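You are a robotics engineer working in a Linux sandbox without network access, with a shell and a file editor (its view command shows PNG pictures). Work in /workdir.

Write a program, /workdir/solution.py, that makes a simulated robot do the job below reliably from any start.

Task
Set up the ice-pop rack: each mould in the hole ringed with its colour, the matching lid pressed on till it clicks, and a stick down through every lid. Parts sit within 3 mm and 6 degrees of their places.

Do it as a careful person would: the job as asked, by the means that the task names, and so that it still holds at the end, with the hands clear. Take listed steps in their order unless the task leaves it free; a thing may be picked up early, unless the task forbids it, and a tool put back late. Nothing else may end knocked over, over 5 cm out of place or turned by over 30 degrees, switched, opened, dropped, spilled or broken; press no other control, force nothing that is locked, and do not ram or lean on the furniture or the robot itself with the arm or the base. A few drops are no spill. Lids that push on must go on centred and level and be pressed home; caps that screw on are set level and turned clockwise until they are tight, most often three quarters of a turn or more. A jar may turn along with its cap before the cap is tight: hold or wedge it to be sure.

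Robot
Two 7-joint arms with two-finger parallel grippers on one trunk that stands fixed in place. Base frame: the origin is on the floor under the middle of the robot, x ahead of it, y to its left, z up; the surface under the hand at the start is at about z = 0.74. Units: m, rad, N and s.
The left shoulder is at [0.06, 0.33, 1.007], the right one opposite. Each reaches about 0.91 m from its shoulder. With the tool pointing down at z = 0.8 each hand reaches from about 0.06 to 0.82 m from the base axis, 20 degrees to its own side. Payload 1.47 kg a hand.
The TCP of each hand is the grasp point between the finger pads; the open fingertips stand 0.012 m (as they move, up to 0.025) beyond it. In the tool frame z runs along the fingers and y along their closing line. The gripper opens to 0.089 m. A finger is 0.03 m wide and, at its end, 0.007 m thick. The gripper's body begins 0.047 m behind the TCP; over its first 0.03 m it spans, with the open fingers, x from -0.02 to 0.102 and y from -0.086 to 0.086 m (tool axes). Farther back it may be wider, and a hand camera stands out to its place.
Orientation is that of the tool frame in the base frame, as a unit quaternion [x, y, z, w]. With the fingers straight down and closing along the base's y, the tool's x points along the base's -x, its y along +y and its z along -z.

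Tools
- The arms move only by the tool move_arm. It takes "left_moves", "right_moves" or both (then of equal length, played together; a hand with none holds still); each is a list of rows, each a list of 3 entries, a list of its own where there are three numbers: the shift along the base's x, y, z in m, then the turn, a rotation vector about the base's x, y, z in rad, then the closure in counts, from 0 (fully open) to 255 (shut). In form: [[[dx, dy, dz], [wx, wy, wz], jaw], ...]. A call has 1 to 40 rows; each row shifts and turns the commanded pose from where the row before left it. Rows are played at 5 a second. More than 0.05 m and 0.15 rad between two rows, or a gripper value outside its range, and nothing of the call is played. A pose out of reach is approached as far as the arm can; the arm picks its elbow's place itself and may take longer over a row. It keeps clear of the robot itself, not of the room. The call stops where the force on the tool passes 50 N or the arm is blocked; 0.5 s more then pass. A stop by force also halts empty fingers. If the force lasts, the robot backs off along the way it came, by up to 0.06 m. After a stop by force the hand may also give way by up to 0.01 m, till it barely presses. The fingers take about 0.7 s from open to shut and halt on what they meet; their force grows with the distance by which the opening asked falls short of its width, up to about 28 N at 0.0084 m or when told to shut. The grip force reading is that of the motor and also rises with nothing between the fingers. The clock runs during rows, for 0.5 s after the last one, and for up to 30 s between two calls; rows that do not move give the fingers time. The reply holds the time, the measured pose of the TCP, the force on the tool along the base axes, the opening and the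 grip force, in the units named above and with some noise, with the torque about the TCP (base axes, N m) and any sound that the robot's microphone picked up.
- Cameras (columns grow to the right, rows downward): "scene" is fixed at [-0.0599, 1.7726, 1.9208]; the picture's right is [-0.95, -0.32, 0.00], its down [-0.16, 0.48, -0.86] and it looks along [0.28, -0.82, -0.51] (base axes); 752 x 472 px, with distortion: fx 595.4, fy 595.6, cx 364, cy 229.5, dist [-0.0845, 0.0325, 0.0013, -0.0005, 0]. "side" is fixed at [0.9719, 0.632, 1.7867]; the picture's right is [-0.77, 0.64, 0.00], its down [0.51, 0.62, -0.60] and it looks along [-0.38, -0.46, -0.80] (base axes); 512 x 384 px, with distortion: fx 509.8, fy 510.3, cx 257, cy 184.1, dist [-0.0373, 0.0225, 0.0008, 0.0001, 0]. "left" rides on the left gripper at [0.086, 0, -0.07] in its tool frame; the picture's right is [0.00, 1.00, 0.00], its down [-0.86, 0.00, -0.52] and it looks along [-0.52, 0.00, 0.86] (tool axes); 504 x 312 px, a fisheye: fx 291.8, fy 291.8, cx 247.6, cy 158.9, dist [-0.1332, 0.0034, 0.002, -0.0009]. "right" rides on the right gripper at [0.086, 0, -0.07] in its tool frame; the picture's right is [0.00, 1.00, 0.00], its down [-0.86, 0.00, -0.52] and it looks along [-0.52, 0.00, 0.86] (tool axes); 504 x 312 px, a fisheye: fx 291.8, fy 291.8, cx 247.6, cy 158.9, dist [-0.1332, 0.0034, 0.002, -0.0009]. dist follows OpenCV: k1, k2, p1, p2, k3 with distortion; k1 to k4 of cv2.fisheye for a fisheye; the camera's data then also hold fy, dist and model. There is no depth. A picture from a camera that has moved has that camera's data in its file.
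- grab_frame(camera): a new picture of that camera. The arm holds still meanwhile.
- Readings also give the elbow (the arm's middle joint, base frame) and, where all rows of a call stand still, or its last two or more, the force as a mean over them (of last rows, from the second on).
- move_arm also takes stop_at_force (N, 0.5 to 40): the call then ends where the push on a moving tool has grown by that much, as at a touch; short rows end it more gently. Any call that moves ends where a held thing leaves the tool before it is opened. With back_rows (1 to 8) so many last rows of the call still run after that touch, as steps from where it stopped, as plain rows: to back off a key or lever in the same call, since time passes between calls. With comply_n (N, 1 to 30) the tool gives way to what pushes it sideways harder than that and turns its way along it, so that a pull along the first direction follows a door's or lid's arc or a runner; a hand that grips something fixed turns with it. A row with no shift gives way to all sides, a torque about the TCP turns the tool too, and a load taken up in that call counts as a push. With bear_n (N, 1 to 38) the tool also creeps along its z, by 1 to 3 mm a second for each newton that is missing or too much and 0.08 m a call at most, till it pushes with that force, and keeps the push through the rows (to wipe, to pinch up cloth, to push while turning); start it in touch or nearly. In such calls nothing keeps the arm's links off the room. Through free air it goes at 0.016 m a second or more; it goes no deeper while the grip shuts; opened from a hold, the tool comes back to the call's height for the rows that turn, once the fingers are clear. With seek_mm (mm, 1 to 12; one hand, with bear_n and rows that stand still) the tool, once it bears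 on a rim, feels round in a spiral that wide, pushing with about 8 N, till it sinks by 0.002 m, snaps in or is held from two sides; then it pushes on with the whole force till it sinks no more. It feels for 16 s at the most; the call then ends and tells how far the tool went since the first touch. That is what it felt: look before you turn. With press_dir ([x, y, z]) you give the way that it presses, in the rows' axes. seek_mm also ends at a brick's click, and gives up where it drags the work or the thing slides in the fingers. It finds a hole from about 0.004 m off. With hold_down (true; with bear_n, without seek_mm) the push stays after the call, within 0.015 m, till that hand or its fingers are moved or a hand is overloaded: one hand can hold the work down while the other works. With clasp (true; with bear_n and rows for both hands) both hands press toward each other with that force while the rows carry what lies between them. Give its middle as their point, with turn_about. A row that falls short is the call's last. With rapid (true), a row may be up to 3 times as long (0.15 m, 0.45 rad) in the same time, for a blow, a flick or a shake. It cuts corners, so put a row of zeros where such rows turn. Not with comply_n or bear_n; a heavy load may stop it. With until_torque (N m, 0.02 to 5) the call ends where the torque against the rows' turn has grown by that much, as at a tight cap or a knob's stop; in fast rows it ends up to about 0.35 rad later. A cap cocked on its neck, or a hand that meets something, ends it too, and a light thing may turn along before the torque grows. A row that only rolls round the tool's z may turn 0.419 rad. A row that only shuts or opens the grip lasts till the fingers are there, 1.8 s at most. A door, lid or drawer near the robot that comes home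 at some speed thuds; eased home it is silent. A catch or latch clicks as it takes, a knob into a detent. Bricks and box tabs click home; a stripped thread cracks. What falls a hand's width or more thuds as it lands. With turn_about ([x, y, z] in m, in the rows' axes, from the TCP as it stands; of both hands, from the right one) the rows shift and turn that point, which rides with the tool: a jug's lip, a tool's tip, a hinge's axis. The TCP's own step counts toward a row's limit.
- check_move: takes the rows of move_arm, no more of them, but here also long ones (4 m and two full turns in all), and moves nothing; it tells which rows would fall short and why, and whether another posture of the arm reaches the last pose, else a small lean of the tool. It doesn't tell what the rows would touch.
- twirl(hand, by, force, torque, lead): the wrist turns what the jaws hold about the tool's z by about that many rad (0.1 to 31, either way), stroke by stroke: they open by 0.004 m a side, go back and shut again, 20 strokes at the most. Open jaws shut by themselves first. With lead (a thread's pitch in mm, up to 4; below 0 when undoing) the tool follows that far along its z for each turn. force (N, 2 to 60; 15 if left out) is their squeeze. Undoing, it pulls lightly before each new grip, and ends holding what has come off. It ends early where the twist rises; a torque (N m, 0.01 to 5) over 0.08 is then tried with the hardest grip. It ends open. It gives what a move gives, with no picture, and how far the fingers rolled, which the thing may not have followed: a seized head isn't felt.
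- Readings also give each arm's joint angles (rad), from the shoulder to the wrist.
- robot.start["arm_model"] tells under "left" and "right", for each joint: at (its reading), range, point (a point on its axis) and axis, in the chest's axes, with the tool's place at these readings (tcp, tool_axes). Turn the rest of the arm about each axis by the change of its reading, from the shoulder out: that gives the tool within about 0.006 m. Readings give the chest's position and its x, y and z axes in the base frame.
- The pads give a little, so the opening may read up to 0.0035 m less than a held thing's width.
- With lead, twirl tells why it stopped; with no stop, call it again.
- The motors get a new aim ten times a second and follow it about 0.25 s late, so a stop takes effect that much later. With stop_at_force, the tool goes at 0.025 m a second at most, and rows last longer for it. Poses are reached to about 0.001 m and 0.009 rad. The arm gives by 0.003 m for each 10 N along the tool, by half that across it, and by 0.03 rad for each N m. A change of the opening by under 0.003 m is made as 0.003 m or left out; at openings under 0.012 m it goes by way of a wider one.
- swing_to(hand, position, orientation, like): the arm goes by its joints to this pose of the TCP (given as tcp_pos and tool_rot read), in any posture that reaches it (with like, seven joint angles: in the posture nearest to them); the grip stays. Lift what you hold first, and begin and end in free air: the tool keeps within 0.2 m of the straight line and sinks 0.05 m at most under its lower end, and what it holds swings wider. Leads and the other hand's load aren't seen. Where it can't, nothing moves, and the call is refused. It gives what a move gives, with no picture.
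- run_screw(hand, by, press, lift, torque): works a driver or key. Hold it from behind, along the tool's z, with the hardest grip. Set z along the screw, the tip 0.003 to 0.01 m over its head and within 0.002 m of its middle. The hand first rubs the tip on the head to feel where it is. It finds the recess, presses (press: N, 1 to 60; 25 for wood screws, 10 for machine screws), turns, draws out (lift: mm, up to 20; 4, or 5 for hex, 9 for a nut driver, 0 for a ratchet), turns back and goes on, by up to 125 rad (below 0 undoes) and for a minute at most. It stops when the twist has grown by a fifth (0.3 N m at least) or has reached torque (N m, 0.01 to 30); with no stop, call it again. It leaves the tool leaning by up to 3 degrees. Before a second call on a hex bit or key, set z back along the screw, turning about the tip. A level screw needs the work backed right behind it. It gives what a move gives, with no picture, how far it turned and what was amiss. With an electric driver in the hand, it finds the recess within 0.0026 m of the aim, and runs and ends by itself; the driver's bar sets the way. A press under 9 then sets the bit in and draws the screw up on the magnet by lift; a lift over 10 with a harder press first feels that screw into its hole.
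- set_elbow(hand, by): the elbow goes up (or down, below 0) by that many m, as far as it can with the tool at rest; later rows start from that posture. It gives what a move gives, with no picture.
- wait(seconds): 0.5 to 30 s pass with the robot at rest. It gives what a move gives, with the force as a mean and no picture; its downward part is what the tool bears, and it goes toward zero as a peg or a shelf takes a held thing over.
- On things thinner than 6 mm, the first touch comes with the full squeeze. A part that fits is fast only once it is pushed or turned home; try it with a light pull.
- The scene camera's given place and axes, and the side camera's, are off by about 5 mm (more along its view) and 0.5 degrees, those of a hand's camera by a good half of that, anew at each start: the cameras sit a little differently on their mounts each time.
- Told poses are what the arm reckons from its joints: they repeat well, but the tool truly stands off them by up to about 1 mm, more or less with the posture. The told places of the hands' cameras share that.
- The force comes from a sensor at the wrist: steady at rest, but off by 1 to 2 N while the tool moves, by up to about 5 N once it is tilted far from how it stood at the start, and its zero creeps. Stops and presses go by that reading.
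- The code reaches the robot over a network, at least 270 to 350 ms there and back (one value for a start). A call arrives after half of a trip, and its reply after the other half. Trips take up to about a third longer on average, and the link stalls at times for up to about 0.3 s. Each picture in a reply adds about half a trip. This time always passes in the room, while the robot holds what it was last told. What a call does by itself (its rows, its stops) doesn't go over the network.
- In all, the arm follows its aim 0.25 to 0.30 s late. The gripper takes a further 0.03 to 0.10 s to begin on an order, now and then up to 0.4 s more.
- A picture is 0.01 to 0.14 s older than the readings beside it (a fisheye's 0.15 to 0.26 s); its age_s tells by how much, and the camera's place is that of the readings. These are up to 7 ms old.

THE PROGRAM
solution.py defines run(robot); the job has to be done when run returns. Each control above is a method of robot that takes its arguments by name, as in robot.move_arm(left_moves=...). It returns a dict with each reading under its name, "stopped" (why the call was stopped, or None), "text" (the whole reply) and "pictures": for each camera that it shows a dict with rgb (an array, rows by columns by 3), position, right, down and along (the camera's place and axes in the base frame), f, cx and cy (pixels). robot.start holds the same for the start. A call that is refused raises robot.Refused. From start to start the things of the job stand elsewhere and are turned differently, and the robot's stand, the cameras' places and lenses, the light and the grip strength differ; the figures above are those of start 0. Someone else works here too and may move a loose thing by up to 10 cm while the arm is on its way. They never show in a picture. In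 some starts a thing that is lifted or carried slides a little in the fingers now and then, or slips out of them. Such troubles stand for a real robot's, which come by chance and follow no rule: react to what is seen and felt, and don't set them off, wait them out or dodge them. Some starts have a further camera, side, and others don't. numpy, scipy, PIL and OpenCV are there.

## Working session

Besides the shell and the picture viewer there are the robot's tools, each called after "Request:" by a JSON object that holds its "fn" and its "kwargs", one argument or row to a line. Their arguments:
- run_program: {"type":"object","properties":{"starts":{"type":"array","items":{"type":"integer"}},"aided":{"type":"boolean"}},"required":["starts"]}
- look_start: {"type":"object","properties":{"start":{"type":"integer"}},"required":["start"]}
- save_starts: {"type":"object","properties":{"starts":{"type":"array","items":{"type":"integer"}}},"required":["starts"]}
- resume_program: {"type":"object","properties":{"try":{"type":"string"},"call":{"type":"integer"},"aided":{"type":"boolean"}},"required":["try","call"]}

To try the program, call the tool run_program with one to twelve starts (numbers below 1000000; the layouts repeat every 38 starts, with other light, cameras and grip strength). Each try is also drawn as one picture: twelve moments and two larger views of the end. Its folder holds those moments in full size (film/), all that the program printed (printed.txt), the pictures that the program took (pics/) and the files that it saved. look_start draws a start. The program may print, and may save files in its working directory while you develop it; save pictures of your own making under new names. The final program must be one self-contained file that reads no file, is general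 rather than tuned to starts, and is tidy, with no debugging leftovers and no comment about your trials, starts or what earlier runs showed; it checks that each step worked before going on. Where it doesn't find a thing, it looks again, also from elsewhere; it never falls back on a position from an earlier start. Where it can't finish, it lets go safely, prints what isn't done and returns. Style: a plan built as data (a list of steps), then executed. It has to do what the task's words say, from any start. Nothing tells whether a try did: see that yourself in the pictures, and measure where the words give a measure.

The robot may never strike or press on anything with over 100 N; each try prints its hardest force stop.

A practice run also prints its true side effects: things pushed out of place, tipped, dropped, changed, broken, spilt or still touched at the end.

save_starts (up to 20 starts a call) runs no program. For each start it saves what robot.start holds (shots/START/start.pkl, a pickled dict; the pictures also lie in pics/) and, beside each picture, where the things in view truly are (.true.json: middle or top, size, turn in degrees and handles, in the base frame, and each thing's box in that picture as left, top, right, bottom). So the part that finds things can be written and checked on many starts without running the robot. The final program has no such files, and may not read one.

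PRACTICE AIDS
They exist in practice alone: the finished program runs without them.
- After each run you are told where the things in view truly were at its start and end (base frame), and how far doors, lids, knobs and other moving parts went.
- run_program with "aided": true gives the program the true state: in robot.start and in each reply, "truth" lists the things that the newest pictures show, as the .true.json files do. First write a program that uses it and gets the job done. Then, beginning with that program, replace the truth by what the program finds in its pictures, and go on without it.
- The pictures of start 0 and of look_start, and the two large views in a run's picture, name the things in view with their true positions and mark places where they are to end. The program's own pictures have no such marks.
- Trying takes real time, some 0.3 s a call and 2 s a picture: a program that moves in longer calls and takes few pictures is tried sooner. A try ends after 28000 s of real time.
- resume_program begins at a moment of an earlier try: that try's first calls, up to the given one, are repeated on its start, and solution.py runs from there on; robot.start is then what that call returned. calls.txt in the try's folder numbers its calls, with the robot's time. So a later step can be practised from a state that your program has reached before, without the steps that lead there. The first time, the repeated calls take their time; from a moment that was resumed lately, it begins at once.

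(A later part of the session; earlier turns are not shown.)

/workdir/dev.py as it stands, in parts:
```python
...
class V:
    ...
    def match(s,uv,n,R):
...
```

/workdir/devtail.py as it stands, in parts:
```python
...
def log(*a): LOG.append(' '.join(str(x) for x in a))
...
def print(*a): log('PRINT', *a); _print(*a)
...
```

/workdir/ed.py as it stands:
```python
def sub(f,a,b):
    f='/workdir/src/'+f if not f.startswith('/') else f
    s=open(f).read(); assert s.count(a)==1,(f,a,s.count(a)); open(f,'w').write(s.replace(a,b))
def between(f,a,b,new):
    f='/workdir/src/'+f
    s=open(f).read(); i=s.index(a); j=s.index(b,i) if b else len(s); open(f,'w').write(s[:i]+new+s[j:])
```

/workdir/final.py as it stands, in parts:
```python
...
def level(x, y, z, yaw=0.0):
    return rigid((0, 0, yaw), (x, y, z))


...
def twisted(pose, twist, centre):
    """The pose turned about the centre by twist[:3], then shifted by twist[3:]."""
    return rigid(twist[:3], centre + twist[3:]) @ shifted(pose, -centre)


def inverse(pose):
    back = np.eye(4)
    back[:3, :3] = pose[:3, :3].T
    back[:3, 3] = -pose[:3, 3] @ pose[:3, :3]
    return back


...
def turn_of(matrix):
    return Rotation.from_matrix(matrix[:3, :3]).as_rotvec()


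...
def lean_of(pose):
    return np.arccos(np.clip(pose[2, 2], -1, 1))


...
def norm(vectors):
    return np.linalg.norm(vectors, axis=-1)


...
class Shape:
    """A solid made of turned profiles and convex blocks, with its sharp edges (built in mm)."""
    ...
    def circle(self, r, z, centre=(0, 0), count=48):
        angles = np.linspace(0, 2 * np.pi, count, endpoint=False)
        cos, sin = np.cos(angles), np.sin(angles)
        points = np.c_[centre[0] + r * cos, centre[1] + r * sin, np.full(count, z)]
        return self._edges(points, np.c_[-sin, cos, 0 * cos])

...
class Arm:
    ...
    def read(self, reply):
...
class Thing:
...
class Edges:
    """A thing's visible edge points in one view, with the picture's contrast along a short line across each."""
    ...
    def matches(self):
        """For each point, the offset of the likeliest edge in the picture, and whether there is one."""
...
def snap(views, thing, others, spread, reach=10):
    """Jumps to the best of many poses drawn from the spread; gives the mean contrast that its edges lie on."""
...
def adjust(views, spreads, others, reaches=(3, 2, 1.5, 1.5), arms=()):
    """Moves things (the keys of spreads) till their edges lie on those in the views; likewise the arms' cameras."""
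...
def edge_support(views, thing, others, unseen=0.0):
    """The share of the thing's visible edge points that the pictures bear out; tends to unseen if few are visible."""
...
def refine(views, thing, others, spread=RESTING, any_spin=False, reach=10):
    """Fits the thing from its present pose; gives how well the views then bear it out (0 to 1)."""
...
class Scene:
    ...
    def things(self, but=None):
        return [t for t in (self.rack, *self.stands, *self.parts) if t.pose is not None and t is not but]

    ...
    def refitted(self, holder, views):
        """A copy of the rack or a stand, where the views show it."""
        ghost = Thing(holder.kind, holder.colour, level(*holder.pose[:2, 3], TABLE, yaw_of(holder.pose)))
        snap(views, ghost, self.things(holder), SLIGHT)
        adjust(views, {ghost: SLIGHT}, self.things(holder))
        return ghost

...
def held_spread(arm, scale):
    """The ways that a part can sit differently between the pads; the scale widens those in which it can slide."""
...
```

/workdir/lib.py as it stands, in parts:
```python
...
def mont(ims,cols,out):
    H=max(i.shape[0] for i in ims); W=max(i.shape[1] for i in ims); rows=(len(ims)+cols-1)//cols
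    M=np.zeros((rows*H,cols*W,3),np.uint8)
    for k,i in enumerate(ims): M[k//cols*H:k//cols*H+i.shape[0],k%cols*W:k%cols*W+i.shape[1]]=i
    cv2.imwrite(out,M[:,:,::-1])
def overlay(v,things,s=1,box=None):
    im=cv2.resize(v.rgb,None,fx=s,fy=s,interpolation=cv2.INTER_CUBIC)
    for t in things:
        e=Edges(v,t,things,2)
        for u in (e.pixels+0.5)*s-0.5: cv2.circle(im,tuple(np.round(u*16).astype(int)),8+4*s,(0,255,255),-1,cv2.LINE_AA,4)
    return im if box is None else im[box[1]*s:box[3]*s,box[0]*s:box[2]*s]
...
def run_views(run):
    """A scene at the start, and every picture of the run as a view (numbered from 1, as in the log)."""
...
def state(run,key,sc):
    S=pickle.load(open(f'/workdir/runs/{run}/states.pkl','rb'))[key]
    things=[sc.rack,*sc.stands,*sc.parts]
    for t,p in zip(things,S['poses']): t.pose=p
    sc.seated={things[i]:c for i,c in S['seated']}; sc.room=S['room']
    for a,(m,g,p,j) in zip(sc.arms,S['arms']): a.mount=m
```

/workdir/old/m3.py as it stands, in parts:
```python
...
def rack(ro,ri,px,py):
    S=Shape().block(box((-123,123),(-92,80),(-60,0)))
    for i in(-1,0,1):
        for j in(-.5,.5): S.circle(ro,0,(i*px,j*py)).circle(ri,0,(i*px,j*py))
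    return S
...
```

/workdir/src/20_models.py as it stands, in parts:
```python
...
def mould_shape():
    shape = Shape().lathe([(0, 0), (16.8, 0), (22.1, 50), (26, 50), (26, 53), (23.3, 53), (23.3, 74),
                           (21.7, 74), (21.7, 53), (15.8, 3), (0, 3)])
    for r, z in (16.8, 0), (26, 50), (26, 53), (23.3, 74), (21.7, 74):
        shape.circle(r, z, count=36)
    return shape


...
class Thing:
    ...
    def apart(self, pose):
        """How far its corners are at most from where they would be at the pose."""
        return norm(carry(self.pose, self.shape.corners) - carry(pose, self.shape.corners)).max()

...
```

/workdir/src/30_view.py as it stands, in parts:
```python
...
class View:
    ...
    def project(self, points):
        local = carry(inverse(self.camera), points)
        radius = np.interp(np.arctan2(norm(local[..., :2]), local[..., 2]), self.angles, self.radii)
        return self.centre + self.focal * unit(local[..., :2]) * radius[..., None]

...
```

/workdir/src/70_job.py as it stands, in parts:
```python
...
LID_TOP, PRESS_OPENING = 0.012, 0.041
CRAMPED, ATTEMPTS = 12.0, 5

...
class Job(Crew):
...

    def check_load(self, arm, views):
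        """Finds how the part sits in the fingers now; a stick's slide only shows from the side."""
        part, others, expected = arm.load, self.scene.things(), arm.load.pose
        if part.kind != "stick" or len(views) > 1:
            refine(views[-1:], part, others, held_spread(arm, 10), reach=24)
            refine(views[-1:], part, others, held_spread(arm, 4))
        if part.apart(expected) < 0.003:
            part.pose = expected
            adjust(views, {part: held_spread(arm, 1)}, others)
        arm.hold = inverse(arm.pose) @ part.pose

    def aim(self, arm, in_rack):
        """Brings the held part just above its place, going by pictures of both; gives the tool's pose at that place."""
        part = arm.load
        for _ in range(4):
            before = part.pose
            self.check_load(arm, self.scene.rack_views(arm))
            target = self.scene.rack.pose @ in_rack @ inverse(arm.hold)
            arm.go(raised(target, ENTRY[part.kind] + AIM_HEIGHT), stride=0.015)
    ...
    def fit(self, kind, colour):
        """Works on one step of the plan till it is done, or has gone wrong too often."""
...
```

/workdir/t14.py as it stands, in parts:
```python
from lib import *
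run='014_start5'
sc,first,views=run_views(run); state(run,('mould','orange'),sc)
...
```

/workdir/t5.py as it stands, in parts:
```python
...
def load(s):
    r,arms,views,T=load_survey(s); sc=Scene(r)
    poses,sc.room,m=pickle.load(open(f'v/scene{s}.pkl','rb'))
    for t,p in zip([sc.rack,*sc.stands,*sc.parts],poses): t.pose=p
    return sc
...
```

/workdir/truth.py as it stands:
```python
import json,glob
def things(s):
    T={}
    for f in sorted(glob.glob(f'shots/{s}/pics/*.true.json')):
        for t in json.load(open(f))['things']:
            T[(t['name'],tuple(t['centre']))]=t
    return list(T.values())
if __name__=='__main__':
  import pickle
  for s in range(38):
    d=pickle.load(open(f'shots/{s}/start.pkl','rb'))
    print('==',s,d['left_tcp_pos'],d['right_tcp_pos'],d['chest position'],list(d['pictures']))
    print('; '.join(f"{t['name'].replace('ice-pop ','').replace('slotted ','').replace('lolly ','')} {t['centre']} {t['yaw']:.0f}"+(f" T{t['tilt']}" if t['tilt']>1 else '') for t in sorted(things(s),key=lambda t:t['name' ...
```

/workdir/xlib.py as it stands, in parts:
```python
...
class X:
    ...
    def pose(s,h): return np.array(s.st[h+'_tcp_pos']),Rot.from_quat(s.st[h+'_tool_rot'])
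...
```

View /workdir/v/a.png

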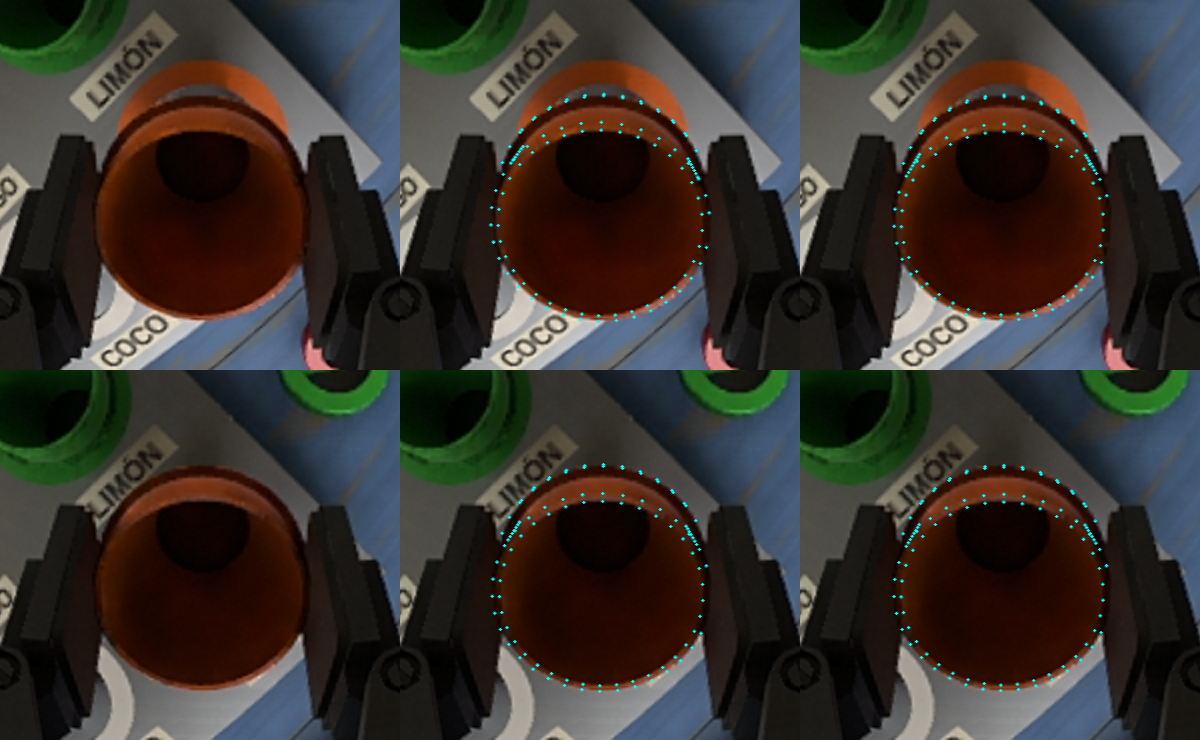

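```bash
cd /workdir && sed -n 440,454p runs/013_start2/log.txt | cut -c1-170; cat > t16.py <<'EOF'
# test set for check_load: every first load picture of the aided runs
from lib import *
import re
def cases(run):
    sc,first,views=run_views(run); L=open(f'runs/{run}/log.txt').read().split('\n')
    S=pickle.load(open(f'runs/{run}/states.pkl','rb')); out=[]
    pics=[]; fresh=False; n=0
    for l in L:
        m=re.match(r'  #(\d+) ',l)
        if m: n=int(m[1])
        if l.startswith('PUT'): pics=[]; fresh=True
        if ' look ' in l: pics.append(int(l.split('pic')[1]))
        m=re.match(r'    load (\w+) (\w+) slid (\S+) \[(.*?)\] yaw (\S+) lean (\S+) \| err \[(.*?)\] yaw (\S+) truetilt (\d+)',l)
        if m and fresh:
            fresh=False
            key=max((k for k in S if S[k]['n']<=n),key=lambda k:(S[k]['n'],list(S).index(k)))
            mid=(np.array(m[4].split(),float)-np.array(m[7].split(),float))/1000
            if int(m[9])<=2: out.append((run,key,m[2],m[1],mid,np.radians(float(m[5])-(float(m[8]) if m[2]!='mould' else 0)),list(pics)))
    return sc,views,out
def setup(sc,views,case):
    run,key,kind,colour,mid,yaw,pics=case
    state(run,key,sc); V=[views[p] for p in pics]; arm=V[0].arm; arm.pose=V[0].tool
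    part=sc.moulds[colour] if kind=='mould' else sc.lids[colour] if kind=='lid' else [s for s in sc.sticks if s not in sc.seated][0]
    part.pose=level(*(mid-part.shape.middle),yaw); arm.load=part
    if len(V)>1 and not hasattr(V[1],'done'):
        V[1].tool=sc.rack.pose@inverse(sc.refitted(sc.rack,V[1:]).pose)@V[1].tool; V[1].done=1
    return arm,part,V
if __name__=='__main__':
    ims=[]
    for run in ('014_start3','014_start4','014_start5'):
        sc,views,C=cases(run)
        for c in C[:6]:
            arm,part,V=setup(sc,views,c); refine(V,part,sc.things(),held_spread(arm,2)); v=V[0]
            g=Thing('mould','x',part.pose); g.shape=Shape().circle(15.8,3,count=36)
            e=Edges(v,g,[part],3); off,found=e.matches(); print(c[3],e.count,found.sum(),np.median(off[found]).round(2),np.median(e.contrast.max(1)).round(1),end=' | ')
            p=v.project(part.middle); x,y=int(p[0]),int(p[1]); b=(x-65,max(y-50,0),x+65,min(y+90,312))
            im=overlay(v,[],2)
            for u in (e.pixels+0.5)*2-0.5: cv2.circle(im,tuple(np.round(u).astype(int)),1,(0,255,255),-1)
            ims.append(im[b[1]*2:b[3]*2,b[0]*2:b[2]*2])
        print()
    mont(ims,6,'v/a.png')
EOF
python t16.py
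```

```text
  #267 t691.6 move r n3  p[353.5 181.5 765.4] F[-0.5, 0.0, 0.3] w53.9 q7 60 el1.20   
  #268 t693.3 move r n4  p[353.6 181.4 797.2] F[0.0, 0.2, 0.2] w53.9 q7 60 el1.21   
PUT red lid
  #269 t697.2 move r n15  p[500.8  -5.3 925. ] F[-0.3, 0.2, 0.1] w53.7 q7 -2 el1.27   
  #270 t699.0 move r n5  p[500.6  -5.9 863.1] F[-0.3, 0.3, 0.2] w53.7 q7 -4 el1.26   
  #271 look right pic72
    track grey rack True e 0.74 moved [ 0.4 -0.8 -0.4] | err [ 0.2 -0.7 -0.3] yaw 0.4 truetilt 0
    refine red lid 0.71 (e 0.77) [501.3  -5.9 854.1] yaw -105.0 lean 0.9 moved [ 0.5 -0.1  6.6] | err [0.3 0.1 0.1] yaw 1.0 truetilt 0
    refine red lid 0.76 (e 0.83) [501.5  -5.8 854.3] yaw -105.7 lean 1.2 moved [0.2 0.1 0.2] | err [0.5 0.2 0.3] yaw 0.3 truetilt 0
    load red lid slid 7.4 [501.5  -5.8 854.3] yaw -105.7 lean 1.2 | err [0.5 0.2 0.3] yaw 0.3 truetilt 0
  #272 t701.1 move r n3  p[500.2  -5.7 856. ] F[-0.4, 0.2, 0.5] w53.7 q7 -5 el1.25   
  #273 t702.6 move r n3  p[501.   -6.5 845.6] F[0.0, 0.3, 0.1] w53.7 q7 -5 el1.25   
  #274 t704.0 move r n3  p[500.6  -5.3 845.8] F[-0.2, 0.2, 0.5] w53.7 q7 -6 el1.25   
  #275 t705.5 move r n3  p[500.   -6.9 845.7] F[-0.1, -0.1, 0.4] w53.7 q7 -5 el1.25   
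  #276 t707.2 move r n8 {'stop_at_force': 3.0} p[500.7  -5.9 841.7] F[-0.1, 0.3, 0.4] w53.7 q7 -5 el1.25 STOP stopped in row 4 (right hand): the force on the tool changedTraceback (most recent call last):
  File "/workdir/t16.py", line 35, in <module>
    e=Edges(v,g,[part],3); off,found=e.matches(); print(c[3],e.count,found.sum(),np.median(off[found]).round(2),np.median(e.contrast.max(1)).round(1),end=' | ')
  File "/workdir/src/35_fit.py", line 23, in __init__
    seen = view.sees(points, [thing] + [other for other in others if other is not thing])
  File "/workdir/src/30_view.py", line 77, in sees
    return self.inside(self.project(points), 3) & (self.depth(things, rays) > 1 - 0.0015 / norm(rays))
                                                   ~~~~~~~~~~^^^^^^^^^^^^^^
  File "/workdir/src/30_view.py", line 72, in depth
    return first_hit(solids, self.eye, rays)
  File "/workdir/src/10_geom.py", line 183, in first_hit
    first = np.minimum(first, shape.hit((eye - pose[:3, 3]) @ pose[:3, :3], rays @ pose[:3, :3]))
                              ~~~~~~~~~^^^^^^^^^^^^^^^^^^^^^^^^^^^^^^^^^^^^^^^^^^^^^^^^^^^^^^^^^
  File "/workdir/src/10_geom.py", line 149, in hit
    to_middle = self.middle - eye
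                ^^^^^^^^^^^
    val = self.func(instance)
  File "/workdir/src/10_geom.py", line 87, in middle
    return (self.corners.min(0) + self.corners.max(0)) / 2
            ~~~~~~~~~~~~~~~~^^^
    return umr_minimum(a, axis, None, out, keepdims, initial, where)
ValueError: zero-size array to reduction operation minimum which has no identity
```

View /workdir/v/a.png

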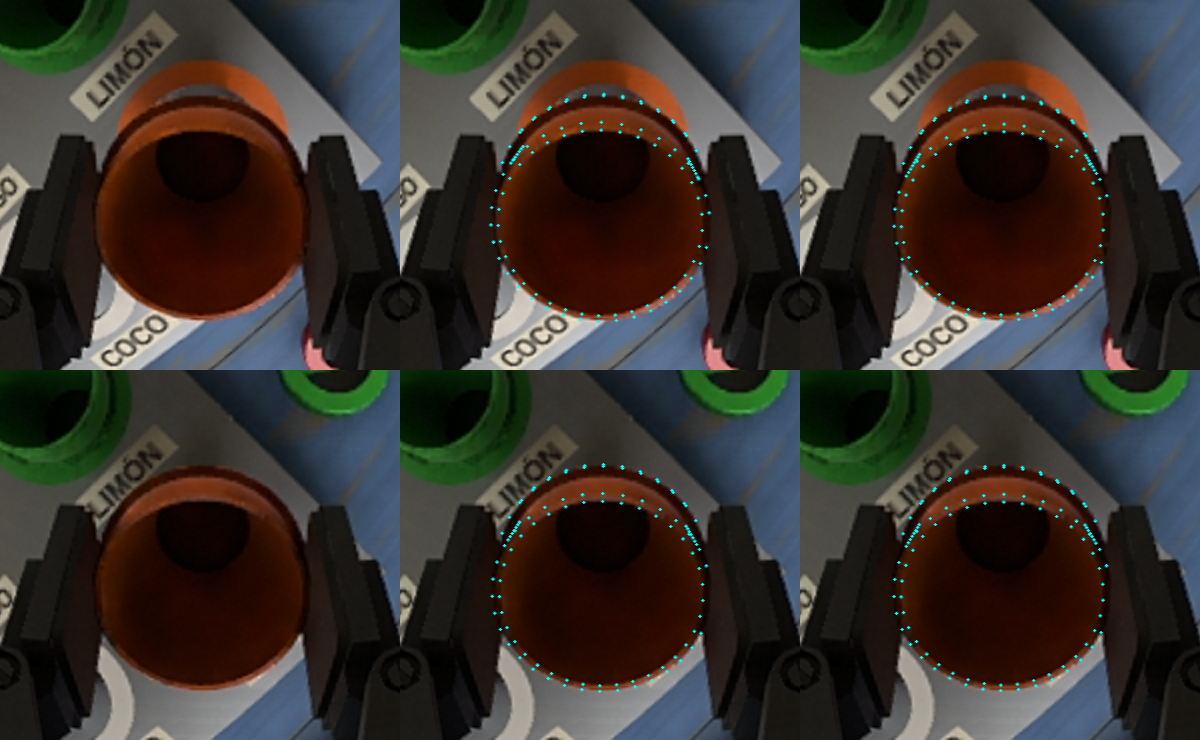

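```bash
cd /workdir && sed -i 's/Shape().circle(15.8,3,count=36)/Shape().lathe([(0,3),(15.8,3)]).circle(15.8,3,count=36)/' t16.py && python t16.py
```

```text
green 0 0 nan nan | yellow 0 0 nan nan | red 0 0 nan nan | orange 0 0 nan nan | white 0 0 nan nan | purple 0 0 nan nan | 
green 0 0 nan nan | yellow 0 0 nan nan | red 0 0 nan nan | orange 0 0 nan nan | white 0 0 nan nan | purple 0 0 nan nan | 
green 0 0 nan nan | yellow 13 13 0.01 7.3 | red 0 0 nan nan | orange 22 22 0.07 9.2 | orange 0 0 nan nan | white 0 0 nan nan | 
numpy/_core/fromnumeric.py:3860: RuntimeWarning: Mean of empty slice.
  return _methods._mean(a, axis=axis, dtype=dtype,
numpy/_core/_methods.py:144: RuntimeWarning: invalid value encountered in scalar divide
  ret = ret.dtype.type(ret / rcount)
```

View /workdir/v/a.png

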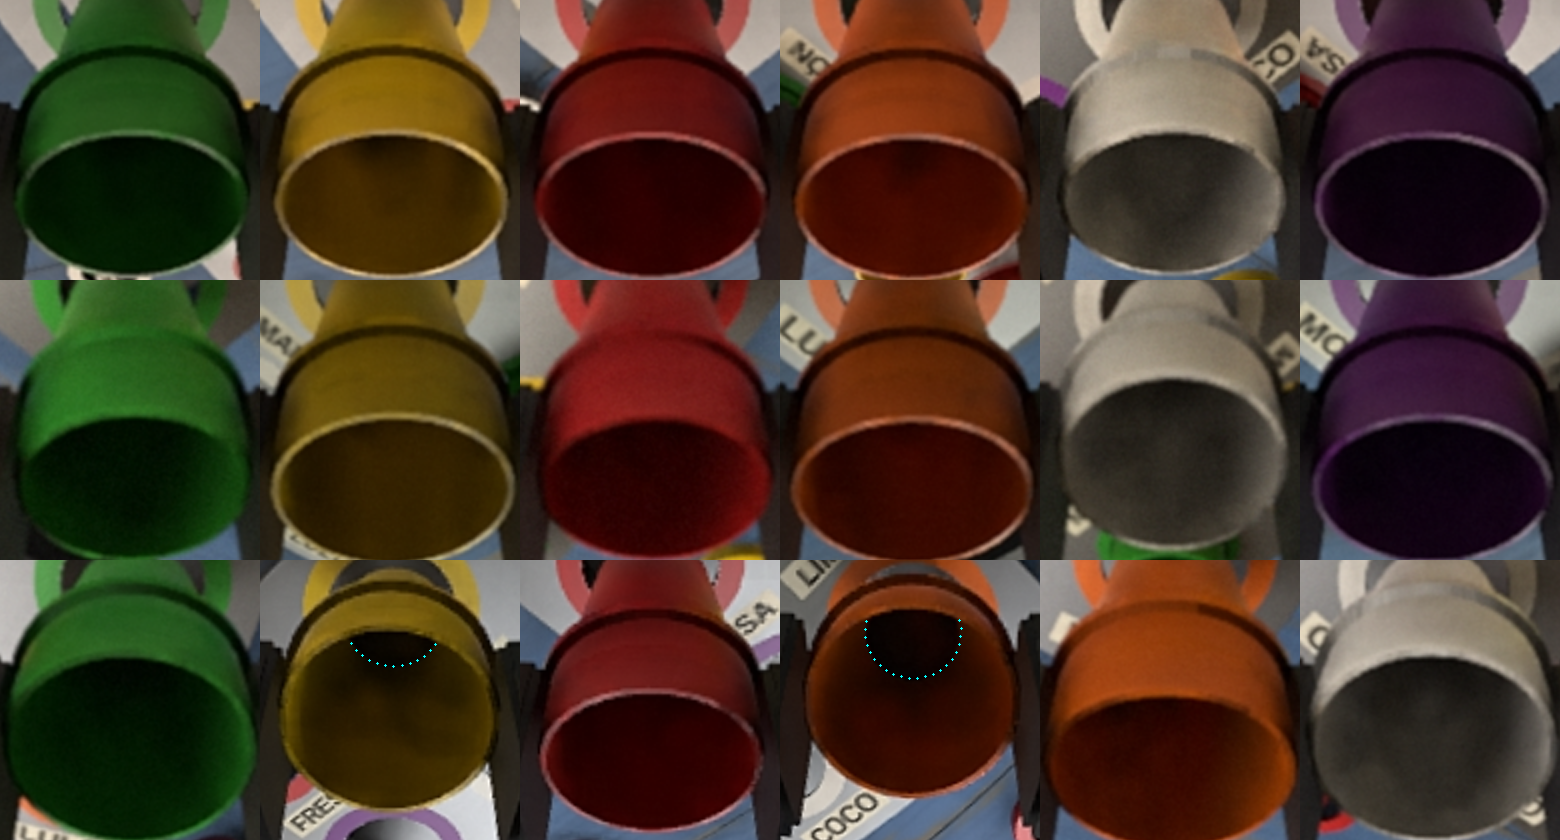

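```bash
cd /workdir && python - <<'EOF'
from ed import *
sub('20_models.py','(23.3, 74), (21.7, 74):\n        shape.circle','(23.3, 74), (21.7, 74), (15.8, 3):\n        shape.circle')
EOF
cat > t17.py <<'EOF'
from t16 import *
def old(arm,views,others):
    part,expected=arm.load,arm.load.pose
    refine(views[-1:], part, others, held_spread(arm, 10), reach=24)
    refine(views[-1:], part, others, held_spread(arm, 4))
    if part.apart(expected) < 0.003:
        part.pose = expected
        adjust(views, {part: held_spread(arm, 1)}, others)
def new(arm,views,others,pen=6):
    part,expected=arm.load,arm.load.pose; middle=part.middle
    wide=held_spread(arm,10); fits=[]
    adjust(views,{part:held_spread(arm,1)},others)
    fits.append((edge_support(views,part,others)+0.02,part.pose))
    for turn,shift in ((0,0),(1.5,0),(-1.5,0),(0,2.3),(0,-2.3)):
        part.pose=twisted(expected,wide@(turn,0,0,shift,0,0),middle)
        snap(views[-1:],part,others,held_spread(arm,10),24)
        snap(views[-1:],part,others,held_spread(arm,4),10)
        adjust(views,{part:held_spread(arm,4)},others)
        fits.append((edge_support(views,part,others)-pen*min(part.apart(expected),0.008),part.pose))
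    part.pose=max(fits,key=lambda f:f[0])[1]
rng=np.random.default_rng(1); R={}
for run in sys.argv[1:]:
    sc,views,C=cases(run)
    for c in C:
        arm,part,V=setup(sc,views,c); O=sc.things(); true=part.pose
        for mode in ('none','none','shift','shift','both'):
            tw=held_spread(arm,1)@rng.standard_normal(6)*0.7
            if mode!='none':
                a=rng.uniform(0,2*np.pi); d=rng.uniform(0.003,0.009)
                if rng.random()<0.6: a=np.pi*rng.integers(2)
                tw[3:]+=d*(np.cos(a)*arm.pose[:3,2]+np.sin(a)*arm.pose[:3,0])
            if mode=='both': tw+=held_spread(arm,1)[:,0]*rng.uniform(-20,20)
            part.pose=true; exp=twisted(true,tw,part.middle)
            for f in (old,new):
                part.pose=exp; t=time.time(); f(arm,V,O)
                e=(part.pose-true)[:3,3]*1000
                R.setdefault((c[2],mode,f.__name__),[]).append((norm(e[:2]),abs(e[2]),np.degrees(lean_of(part.pose)),time.time()-t))
for k in sorted(R):
    a=np.array(R[k]); print(k,len(a),'med',np.median(a,0),'max',a.max(0),'bad',((a[:,0]>2.5)|(a[:,2]>4)).sum())
EOF
(python t17.py 014_start3 > o1.txt 2>&1 &  python t17.py 014_start5 > o2.txt 2>&1; wait); cat o1.txt o2.txt
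```

```text
('lid', 'both', 'new') 3 med [0.97 0.75 1.15 0.18] max [1.5  0.99 1.32 0.21] bad 0
('lid', 'both', 'old') 3 med [1.01 0.92 1.   0.06] max [1.46 0.96 1.23 0.07] bad 0
('lid', 'none', 'new') 6 med [0.8  0.55 0.52 0.17] max [1.37 0.82 1.2  0.2 ] bad 0
('lid', 'none', 'old') 6 med [0.61 0.1  0.34 0.08] max [1.05 0.33 0.45 0.1 ] bad 0
('lid', 'shift', 'new') 6 med [0.92 0.79 0.93 0.16] max [1.49 0.99 1.33 0.2 ] bad 0
('lid', 'shift', 'old') 6 med [1.16 0.85 1.02 0.05] max [3.22 4.82 4.23 0.06] bad 1
('mould', 'both', 'new') 6 med [0.44 0.89 0.63 0.17] max [1.12 1.35 0.8  0.21] bad 0
('mould', 'both', 'old') 6 med [0.49 0.87 0.63 0.05] max [1.09 1.34 0.98 0.06] bad 0
('mould', 'none', 'new') 12 med [0.43 0.86 0.48 0.17] max [1.15 1.35 0.99 0.2 ] bad 0
('mould', 'none', 'old') 12 med [0.49 0.23 0.42 0.07] max [0.92 0.81 0.97 0.09] bad 0
('mould', 'shift', 'new') 12 med [0.43 0.89 0.61 0.16] max [1.28 1.47 1.   0.18] bad 0
('mould', 'shift', 'old') 12 med [0.45 0.95 0.61 0.05] max [1.16 3.15 0.91 0.06] bad 0
('stick', 'both', 'new') 5 med [1.11 4.1  1.26 0.19] max [1.7  8.37 1.88 0.21] bad 0
('stick', 'both', 'old') 5 med [1.67 4.45 1.1  0.04] max [ 3.4  12.04  1.85  0.05] bad 1
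('stick', 'none', 'new') 10 med [0.8  0.4  1.02 0.19] max [1.61 0.9  1.88 0.2 ] bad 0
('stick', 'none', 'old') 10 med [0.85 0.17 0.71 0.07] max [1.23 4.17 1.47 0.09] bad 0
('stick', 'shift', 'new') 10 med [1.04 1.   0.99 0.19] max [1.55 8.16 1.85 0.21] bad 0
('stick', 'shift', 'old') 10 med [1.17 0.53 1.26 0.04] max [2.5  1.68 1.99 0.05] bad 0
('lid', 'both', 'new') 3 med [0.82 0.26 0.61 0.19] max [1.1  1.1  0.72 0.19] bad 0
('lid', 'both', 'old') 3 med [0.81 0.32 0.67 0.06] max [1.16 1.26 0.74 0.07] bad 0
('lid', 'none', 'new') 6 med [0.7  0.24 0.39 0.16] max [1.09 1.27 0.88 0.21] bad 0
('lid', 'none', 'old') 6 med [0.54 0.08 0.2  0.09] max [0.85 0.74 0.36 0.1 ] bad 0
('lid', 'shift', 'new') 6 med [0.85 0.32 0.59 0.19] max [1.2  1.21 0.98 0.2 ] bad 0
('lid', 'shift', 'old') 6 med [0.95 0.42 0.63 0.06] max [1.22 1.19 0.93 0.07] bad 0
('mould', 'both', 'new') 7 med [0.77 0.83 0.48 0.15] max [1.45 2.03 1.   0.17] bad 0
('mould', 'both', 'old') 7 med [0.8  0.67 0.88 0.05] max [18.13  5.68 16.22  0.06] bad 2
('mould', 'none', 'new') 14 med [0.6  0.7  0.51 0.15] max [1.57 1.96 1.04 0.17] bad 0
('mould', 'none', 'old') 14 med [0.45 0.21 0.32 0.07] max [1.49 2.09 0.77 0.14] bad 0
('mould', 'shift', 'new') 14 med [0.76 0.78 0.47 0.14] max [10.2   8.67 16.18  0.17] bad 1
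('mould', 'shift', 'old') 14 med [0.76 0.75 0.57 0.05] max [3.46 5.24 7.73 0.06] bad 1
('stick', 'both', 'new') 6 med [1.13 1.18 1.28 0.18] max [1.65 3.34 1.58 0.22] bad 0
('stick', 'both', 'old') 6 med [1.13 0.89 1.37 0.04] max [2.08 7.25 1.53 0.05] bad 0
('stick', 'none', 'new') 12 med [0.74 0.43 1.22 0.18] max [1.84 1.14 1.79 0.2 ] bad 0
('stick', 'none', 'old') 12 med [0.88 0.26 0.36 0.07] max [3.26 2.25 1.45 0.1 ] bad 2
('stick', 'shift', 'new') 12 med [0.98 0.78 1.32 0.18] max [1.79 9.9  1.78 0.2 ] bad 0
('stick', 'shift', 'old') 12 med [1.35 0.64 1.38 0.04] max [2.76 9.1  1.8  0.07] bad 1
```

```bash
cd /workdir && python - <<'EOF'
from ed import *
between('70_job.py','    def check_load','    def aim','''    def check_load(self, arm, views):
        """Finds how the part sits in the fingers now; a slide has to show clearly, and a stick's from the side."""
        part, others, expected, middle = arm.load, self.scene.things(), arm.load.pose, arm.load.middle
        wide = held_spread(arm, 10)
        adjust(views, {part: held_spread(arm, 1)}, others)
        fits = [(edge_support(views, part, others) + 0.05, part.pose)]
        for turn, shift in SLIDES if part.kind != "stick" or len(views) > 1 else ():
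            part.pose = twisted(expected, turn * wide[:, 0] + shift * wide[:, 3], middle)
            snap(views[-1:], part, others, wide * (0.3, 1, 1, 1, 1, 1), reach=24)
            snap(views[-1:], part, others, held_spread(arm, 4))
            adjust(views, {part: held_spread(arm, 4)}, others)
            if part.apart(expected) > 0.002:
                turned = norm(turn_of(part.pose @ inverse(expected)))
                fits.append((edge_support(views, part, others) - 0.25 * turned, part.pose))
        part.pose = max(fits, key=lambda fit: fit[0])[1]
        arm.hold = inverse(arm.pose) @ part.pose

''')
sub('70_job.py','CRAMPED, ATTEMPTS = 12.0, 5','SLIDES = list(itertools.product((0, -1, 1, -2, 2), (0, -2, 2)))\nCRAMPED, ATTEMPTS = 12.0, 5')
s=open('t17.py').read()
i=s.index('def new'); j=s.index('rng=np')
s=s[:i]+'''class J: pass
def new(arm,views,others):
    j=J(); j.scene=sc; Job.check_load(j,arm,views)
'''+s[j:].replace('(old,new)','(new,)')
open('t17.py','w').write(s)
EOF
(python t17.py 014_start3 014_start4 > o1.txt 2>&1 &  python t17.py 014_start5 014_start5 > o2.txt 2>&1; wait); cat o1.txt o2.txt
```

```text
('lid', 'both', 'new') 6 med [0.72 0.76 0.65 0.48] max [1.38 0.83 1.2  0.63] bad 0
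('lid', 'none', 'new') 12 med [0.66 0.24 0.33 0.51] max [1.51 1.   1.34 0.58] bad 0
('lid', 'shift', 'new') 12 med [0.77 0.61 0.67 0.52] max [1.44 0.95 1.29 0.59] bad 0
('mould', 'both', 'new') 12 med [0.73 0.89 0.58 0.46] max [1.15 1.41 1.03 0.54] bad 0
('mould', 'none', 'new') 24 med [0.67 0.65 0.51 0.44] max [1.17 1.37 1.01 0.6 ] bad 0
('mould', 'shift', 'new') 24 med [0.7  0.97 0.65 0.46] max [1.21 2.74 1.04 0.58] bad 0
('stick', 'both', 'new') 9 med [1.15 0.82 1.16 0.52] max [3.23 4.08 1.87 0.6 ] bad 1
('stick', 'none', 'new') 18 med [0.98 0.15 0.68 0.52] max [2.8  1.73 1.36 0.6 ] bad 2
('stick', 'shift', 'new') 18 med [1.24 1.03 1.22 0.54] max [ 3.88 23.42  1.8   0.61] bad 2
('lid', 'both', 'new') 6 med [0.86 0.34 0.69 0.54] max [1.2  1.26 1.35 0.59] bad 0
('lid', 'none', 'new') 12 med [0.55 0.09 0.2  0.48] max [0.85 1.16 0.47 0.56] bad 0
('lid', 'shift', 'new') 12 med [0.8  0.24 0.77 0.49] max [1.15 1.32 1.13 0.55] bad 0
('mould', 'both', 'new') 14 med [0.62 0.76 0.6  0.43] max [1.56 2.13 0.93 0.48] bad 0
('mould', 'none', 'new') 28 med [0.5  0.39 0.43 0.4 ] max [1.64 2.17 0.95 0.55] bad 0
('mould', 'shift', 'new') 28 med [0.62 0.79 0.51 0.43] max [1.61 2.09 0.91 0.52] bad 0
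('stick', 'both', 'new') 12 med [1.3  0.41 1.45 0.5 ] max [1.81 8.34 2.15 0.57] bad 0
('stick', 'none', 'new') 24 med [0.69 0.21 0.41 0.49] max [1.76 8.63 1.86 0.62] bad 0
('stick', 'shift', 'new') 24 med [0.88 0.67 1.32 0.51] max [1.83 7.73 1.76 0.59] bad 0
```

```bash
cd /workdir && cat > t14.py <<'EOF'
from t16 import *
sc,views,C=cases('014_start4'); ims=[]
for c in C:
    if c[2]!='stick': continue
    arm,part,V=setup(sc,views,c); O=sc.things(); true=part.pose
    v=V[1]; p=v.project(part.middle); x,y=int(p[0]),int(p[1])+10; b=(x-60,max(y-70,0),x+60,y+50)
    ims+=[overlay(v,[part,sc.rack],4,b),overlay(v,[],4,b)]
    adjust(V[1:],{part:held_spread(arm,4)},O); e1=(part.pose-true)[:3,3]*1000; s1=edge_support(V[1:],part,O)
    part.pose=true; adjust(V[:1],{part:held_spread(arm,1)},O); e0=(part.pose-true)[:3,3]*1000
    print(c[1],'eye',v.eye,'watch',e1,s1,'own',e0, 'rack e',edge_support(V[1:],sc.rack,O))
mont(ims[:6],3,'v/a.png')
EOF
python t14.py
```

```text
('stick', 'green') eye [0.38 0.24 1.07] watch [-1.56  0.07 -0.15] 0.7727272727272727 own [-0.    0.04 -0.02] rack e 0.8382352941176471
('stick', 'yellow') eye [0.45 0.24 1.07] watch [-3.05  0.14 -0.31] 0.7894736842105263 own [-0.17  0.27  0.03] rack e 0.8461538461538461
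('stick', 'red') eye [0.54 0.24 1.07] watch [-1.56  0.19 -0.54] 0.7727272727272727 own [-0.25 -0.08  0.01] rack e 0.8538461538461538
('stick', 'orange') eye [ 0.38 -0.3   1.07] watch [-0.06  0.05  0.08] 0.7727272727272727 own [ 0.6  -1.   -0.01] rack e 0.9019607843137255
```

View /workdir/v/a.png

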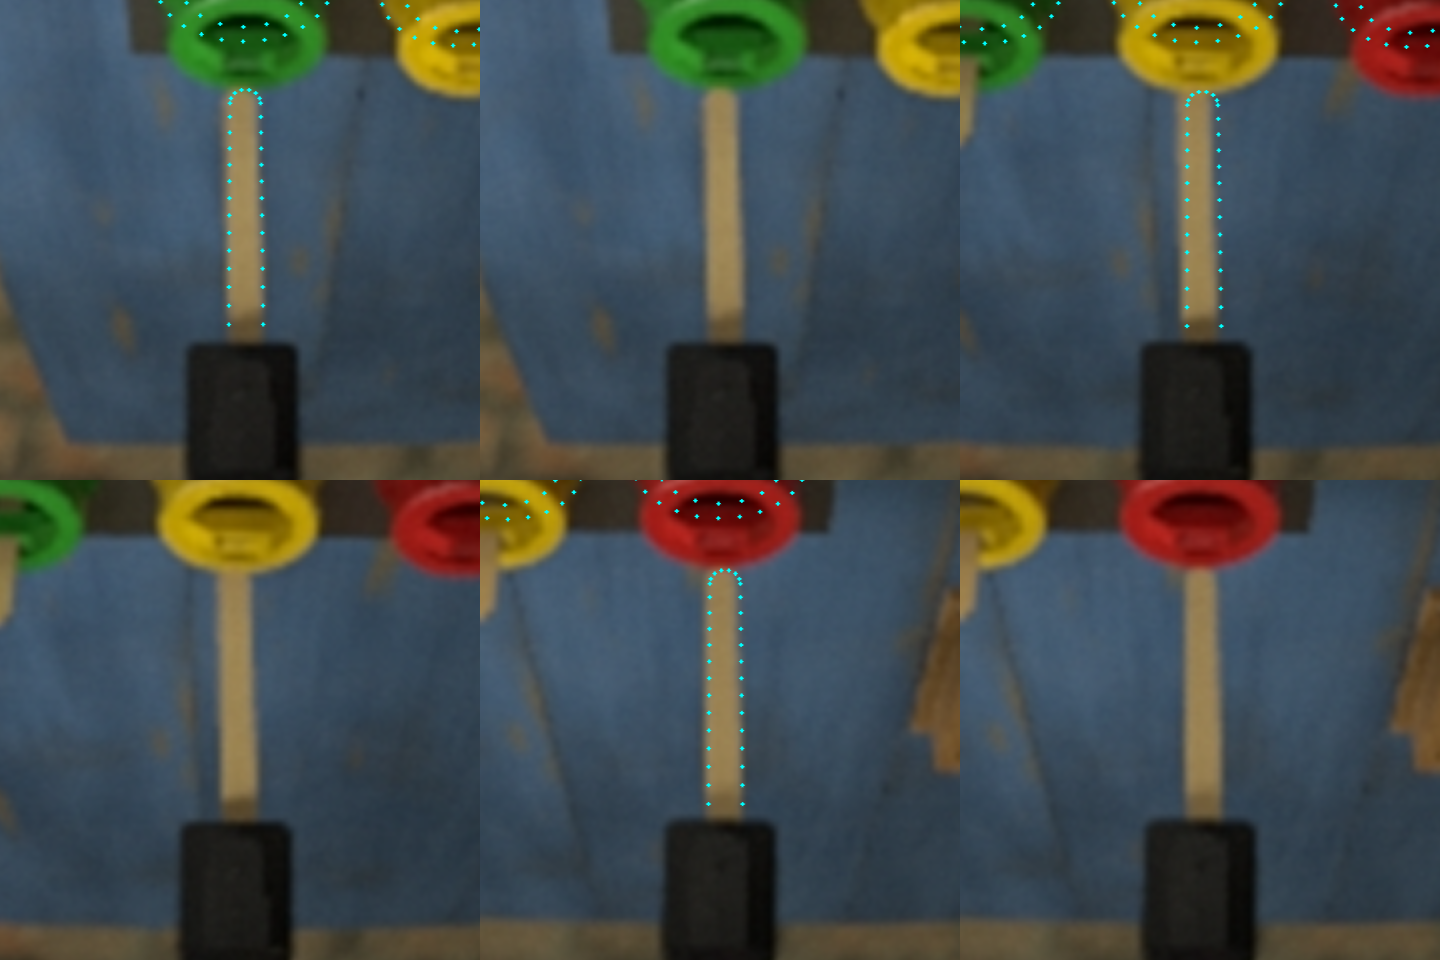

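```bash
cd /workdir && grep -rn "check_move" --include=*.txt runs | head -5 | cut -c1-300; grep -rn "check_move" old/*.py dev.py surv.py 2>/dev/null | head -8 | cut -c1-220; for r in 003_start0 004_start0 005_start0; do grep -n -i -m4 -E "reached|fall short|falls short" runs/$r/printed.txt | cut -c1-400; done
```

```text
runs/003_start0/calls.txt:37:37 57.0 s check_move
runs/010_start3/calls.txt:136:136 329.1 s check_move
runs/010_start3/calls.txt:137:137 329.4 s check_move
64:{'stopped': None, 'text': 'left hand would fall short: row 1 (row 1: the arm is stretched; short by 0.29 m and 0.0 rad; no clear posture reaches the last pose from here)', 'left hand would fall short': 'row 1 (row 1: the arm is stretched; short by 0.29 m and 0.0 rad; no clear posture reaches the last pose from here)', 'truth': [{'name': 'ice-pop rack', 'centre': [0.482, 0.042, 0.77], 'size': [0
```

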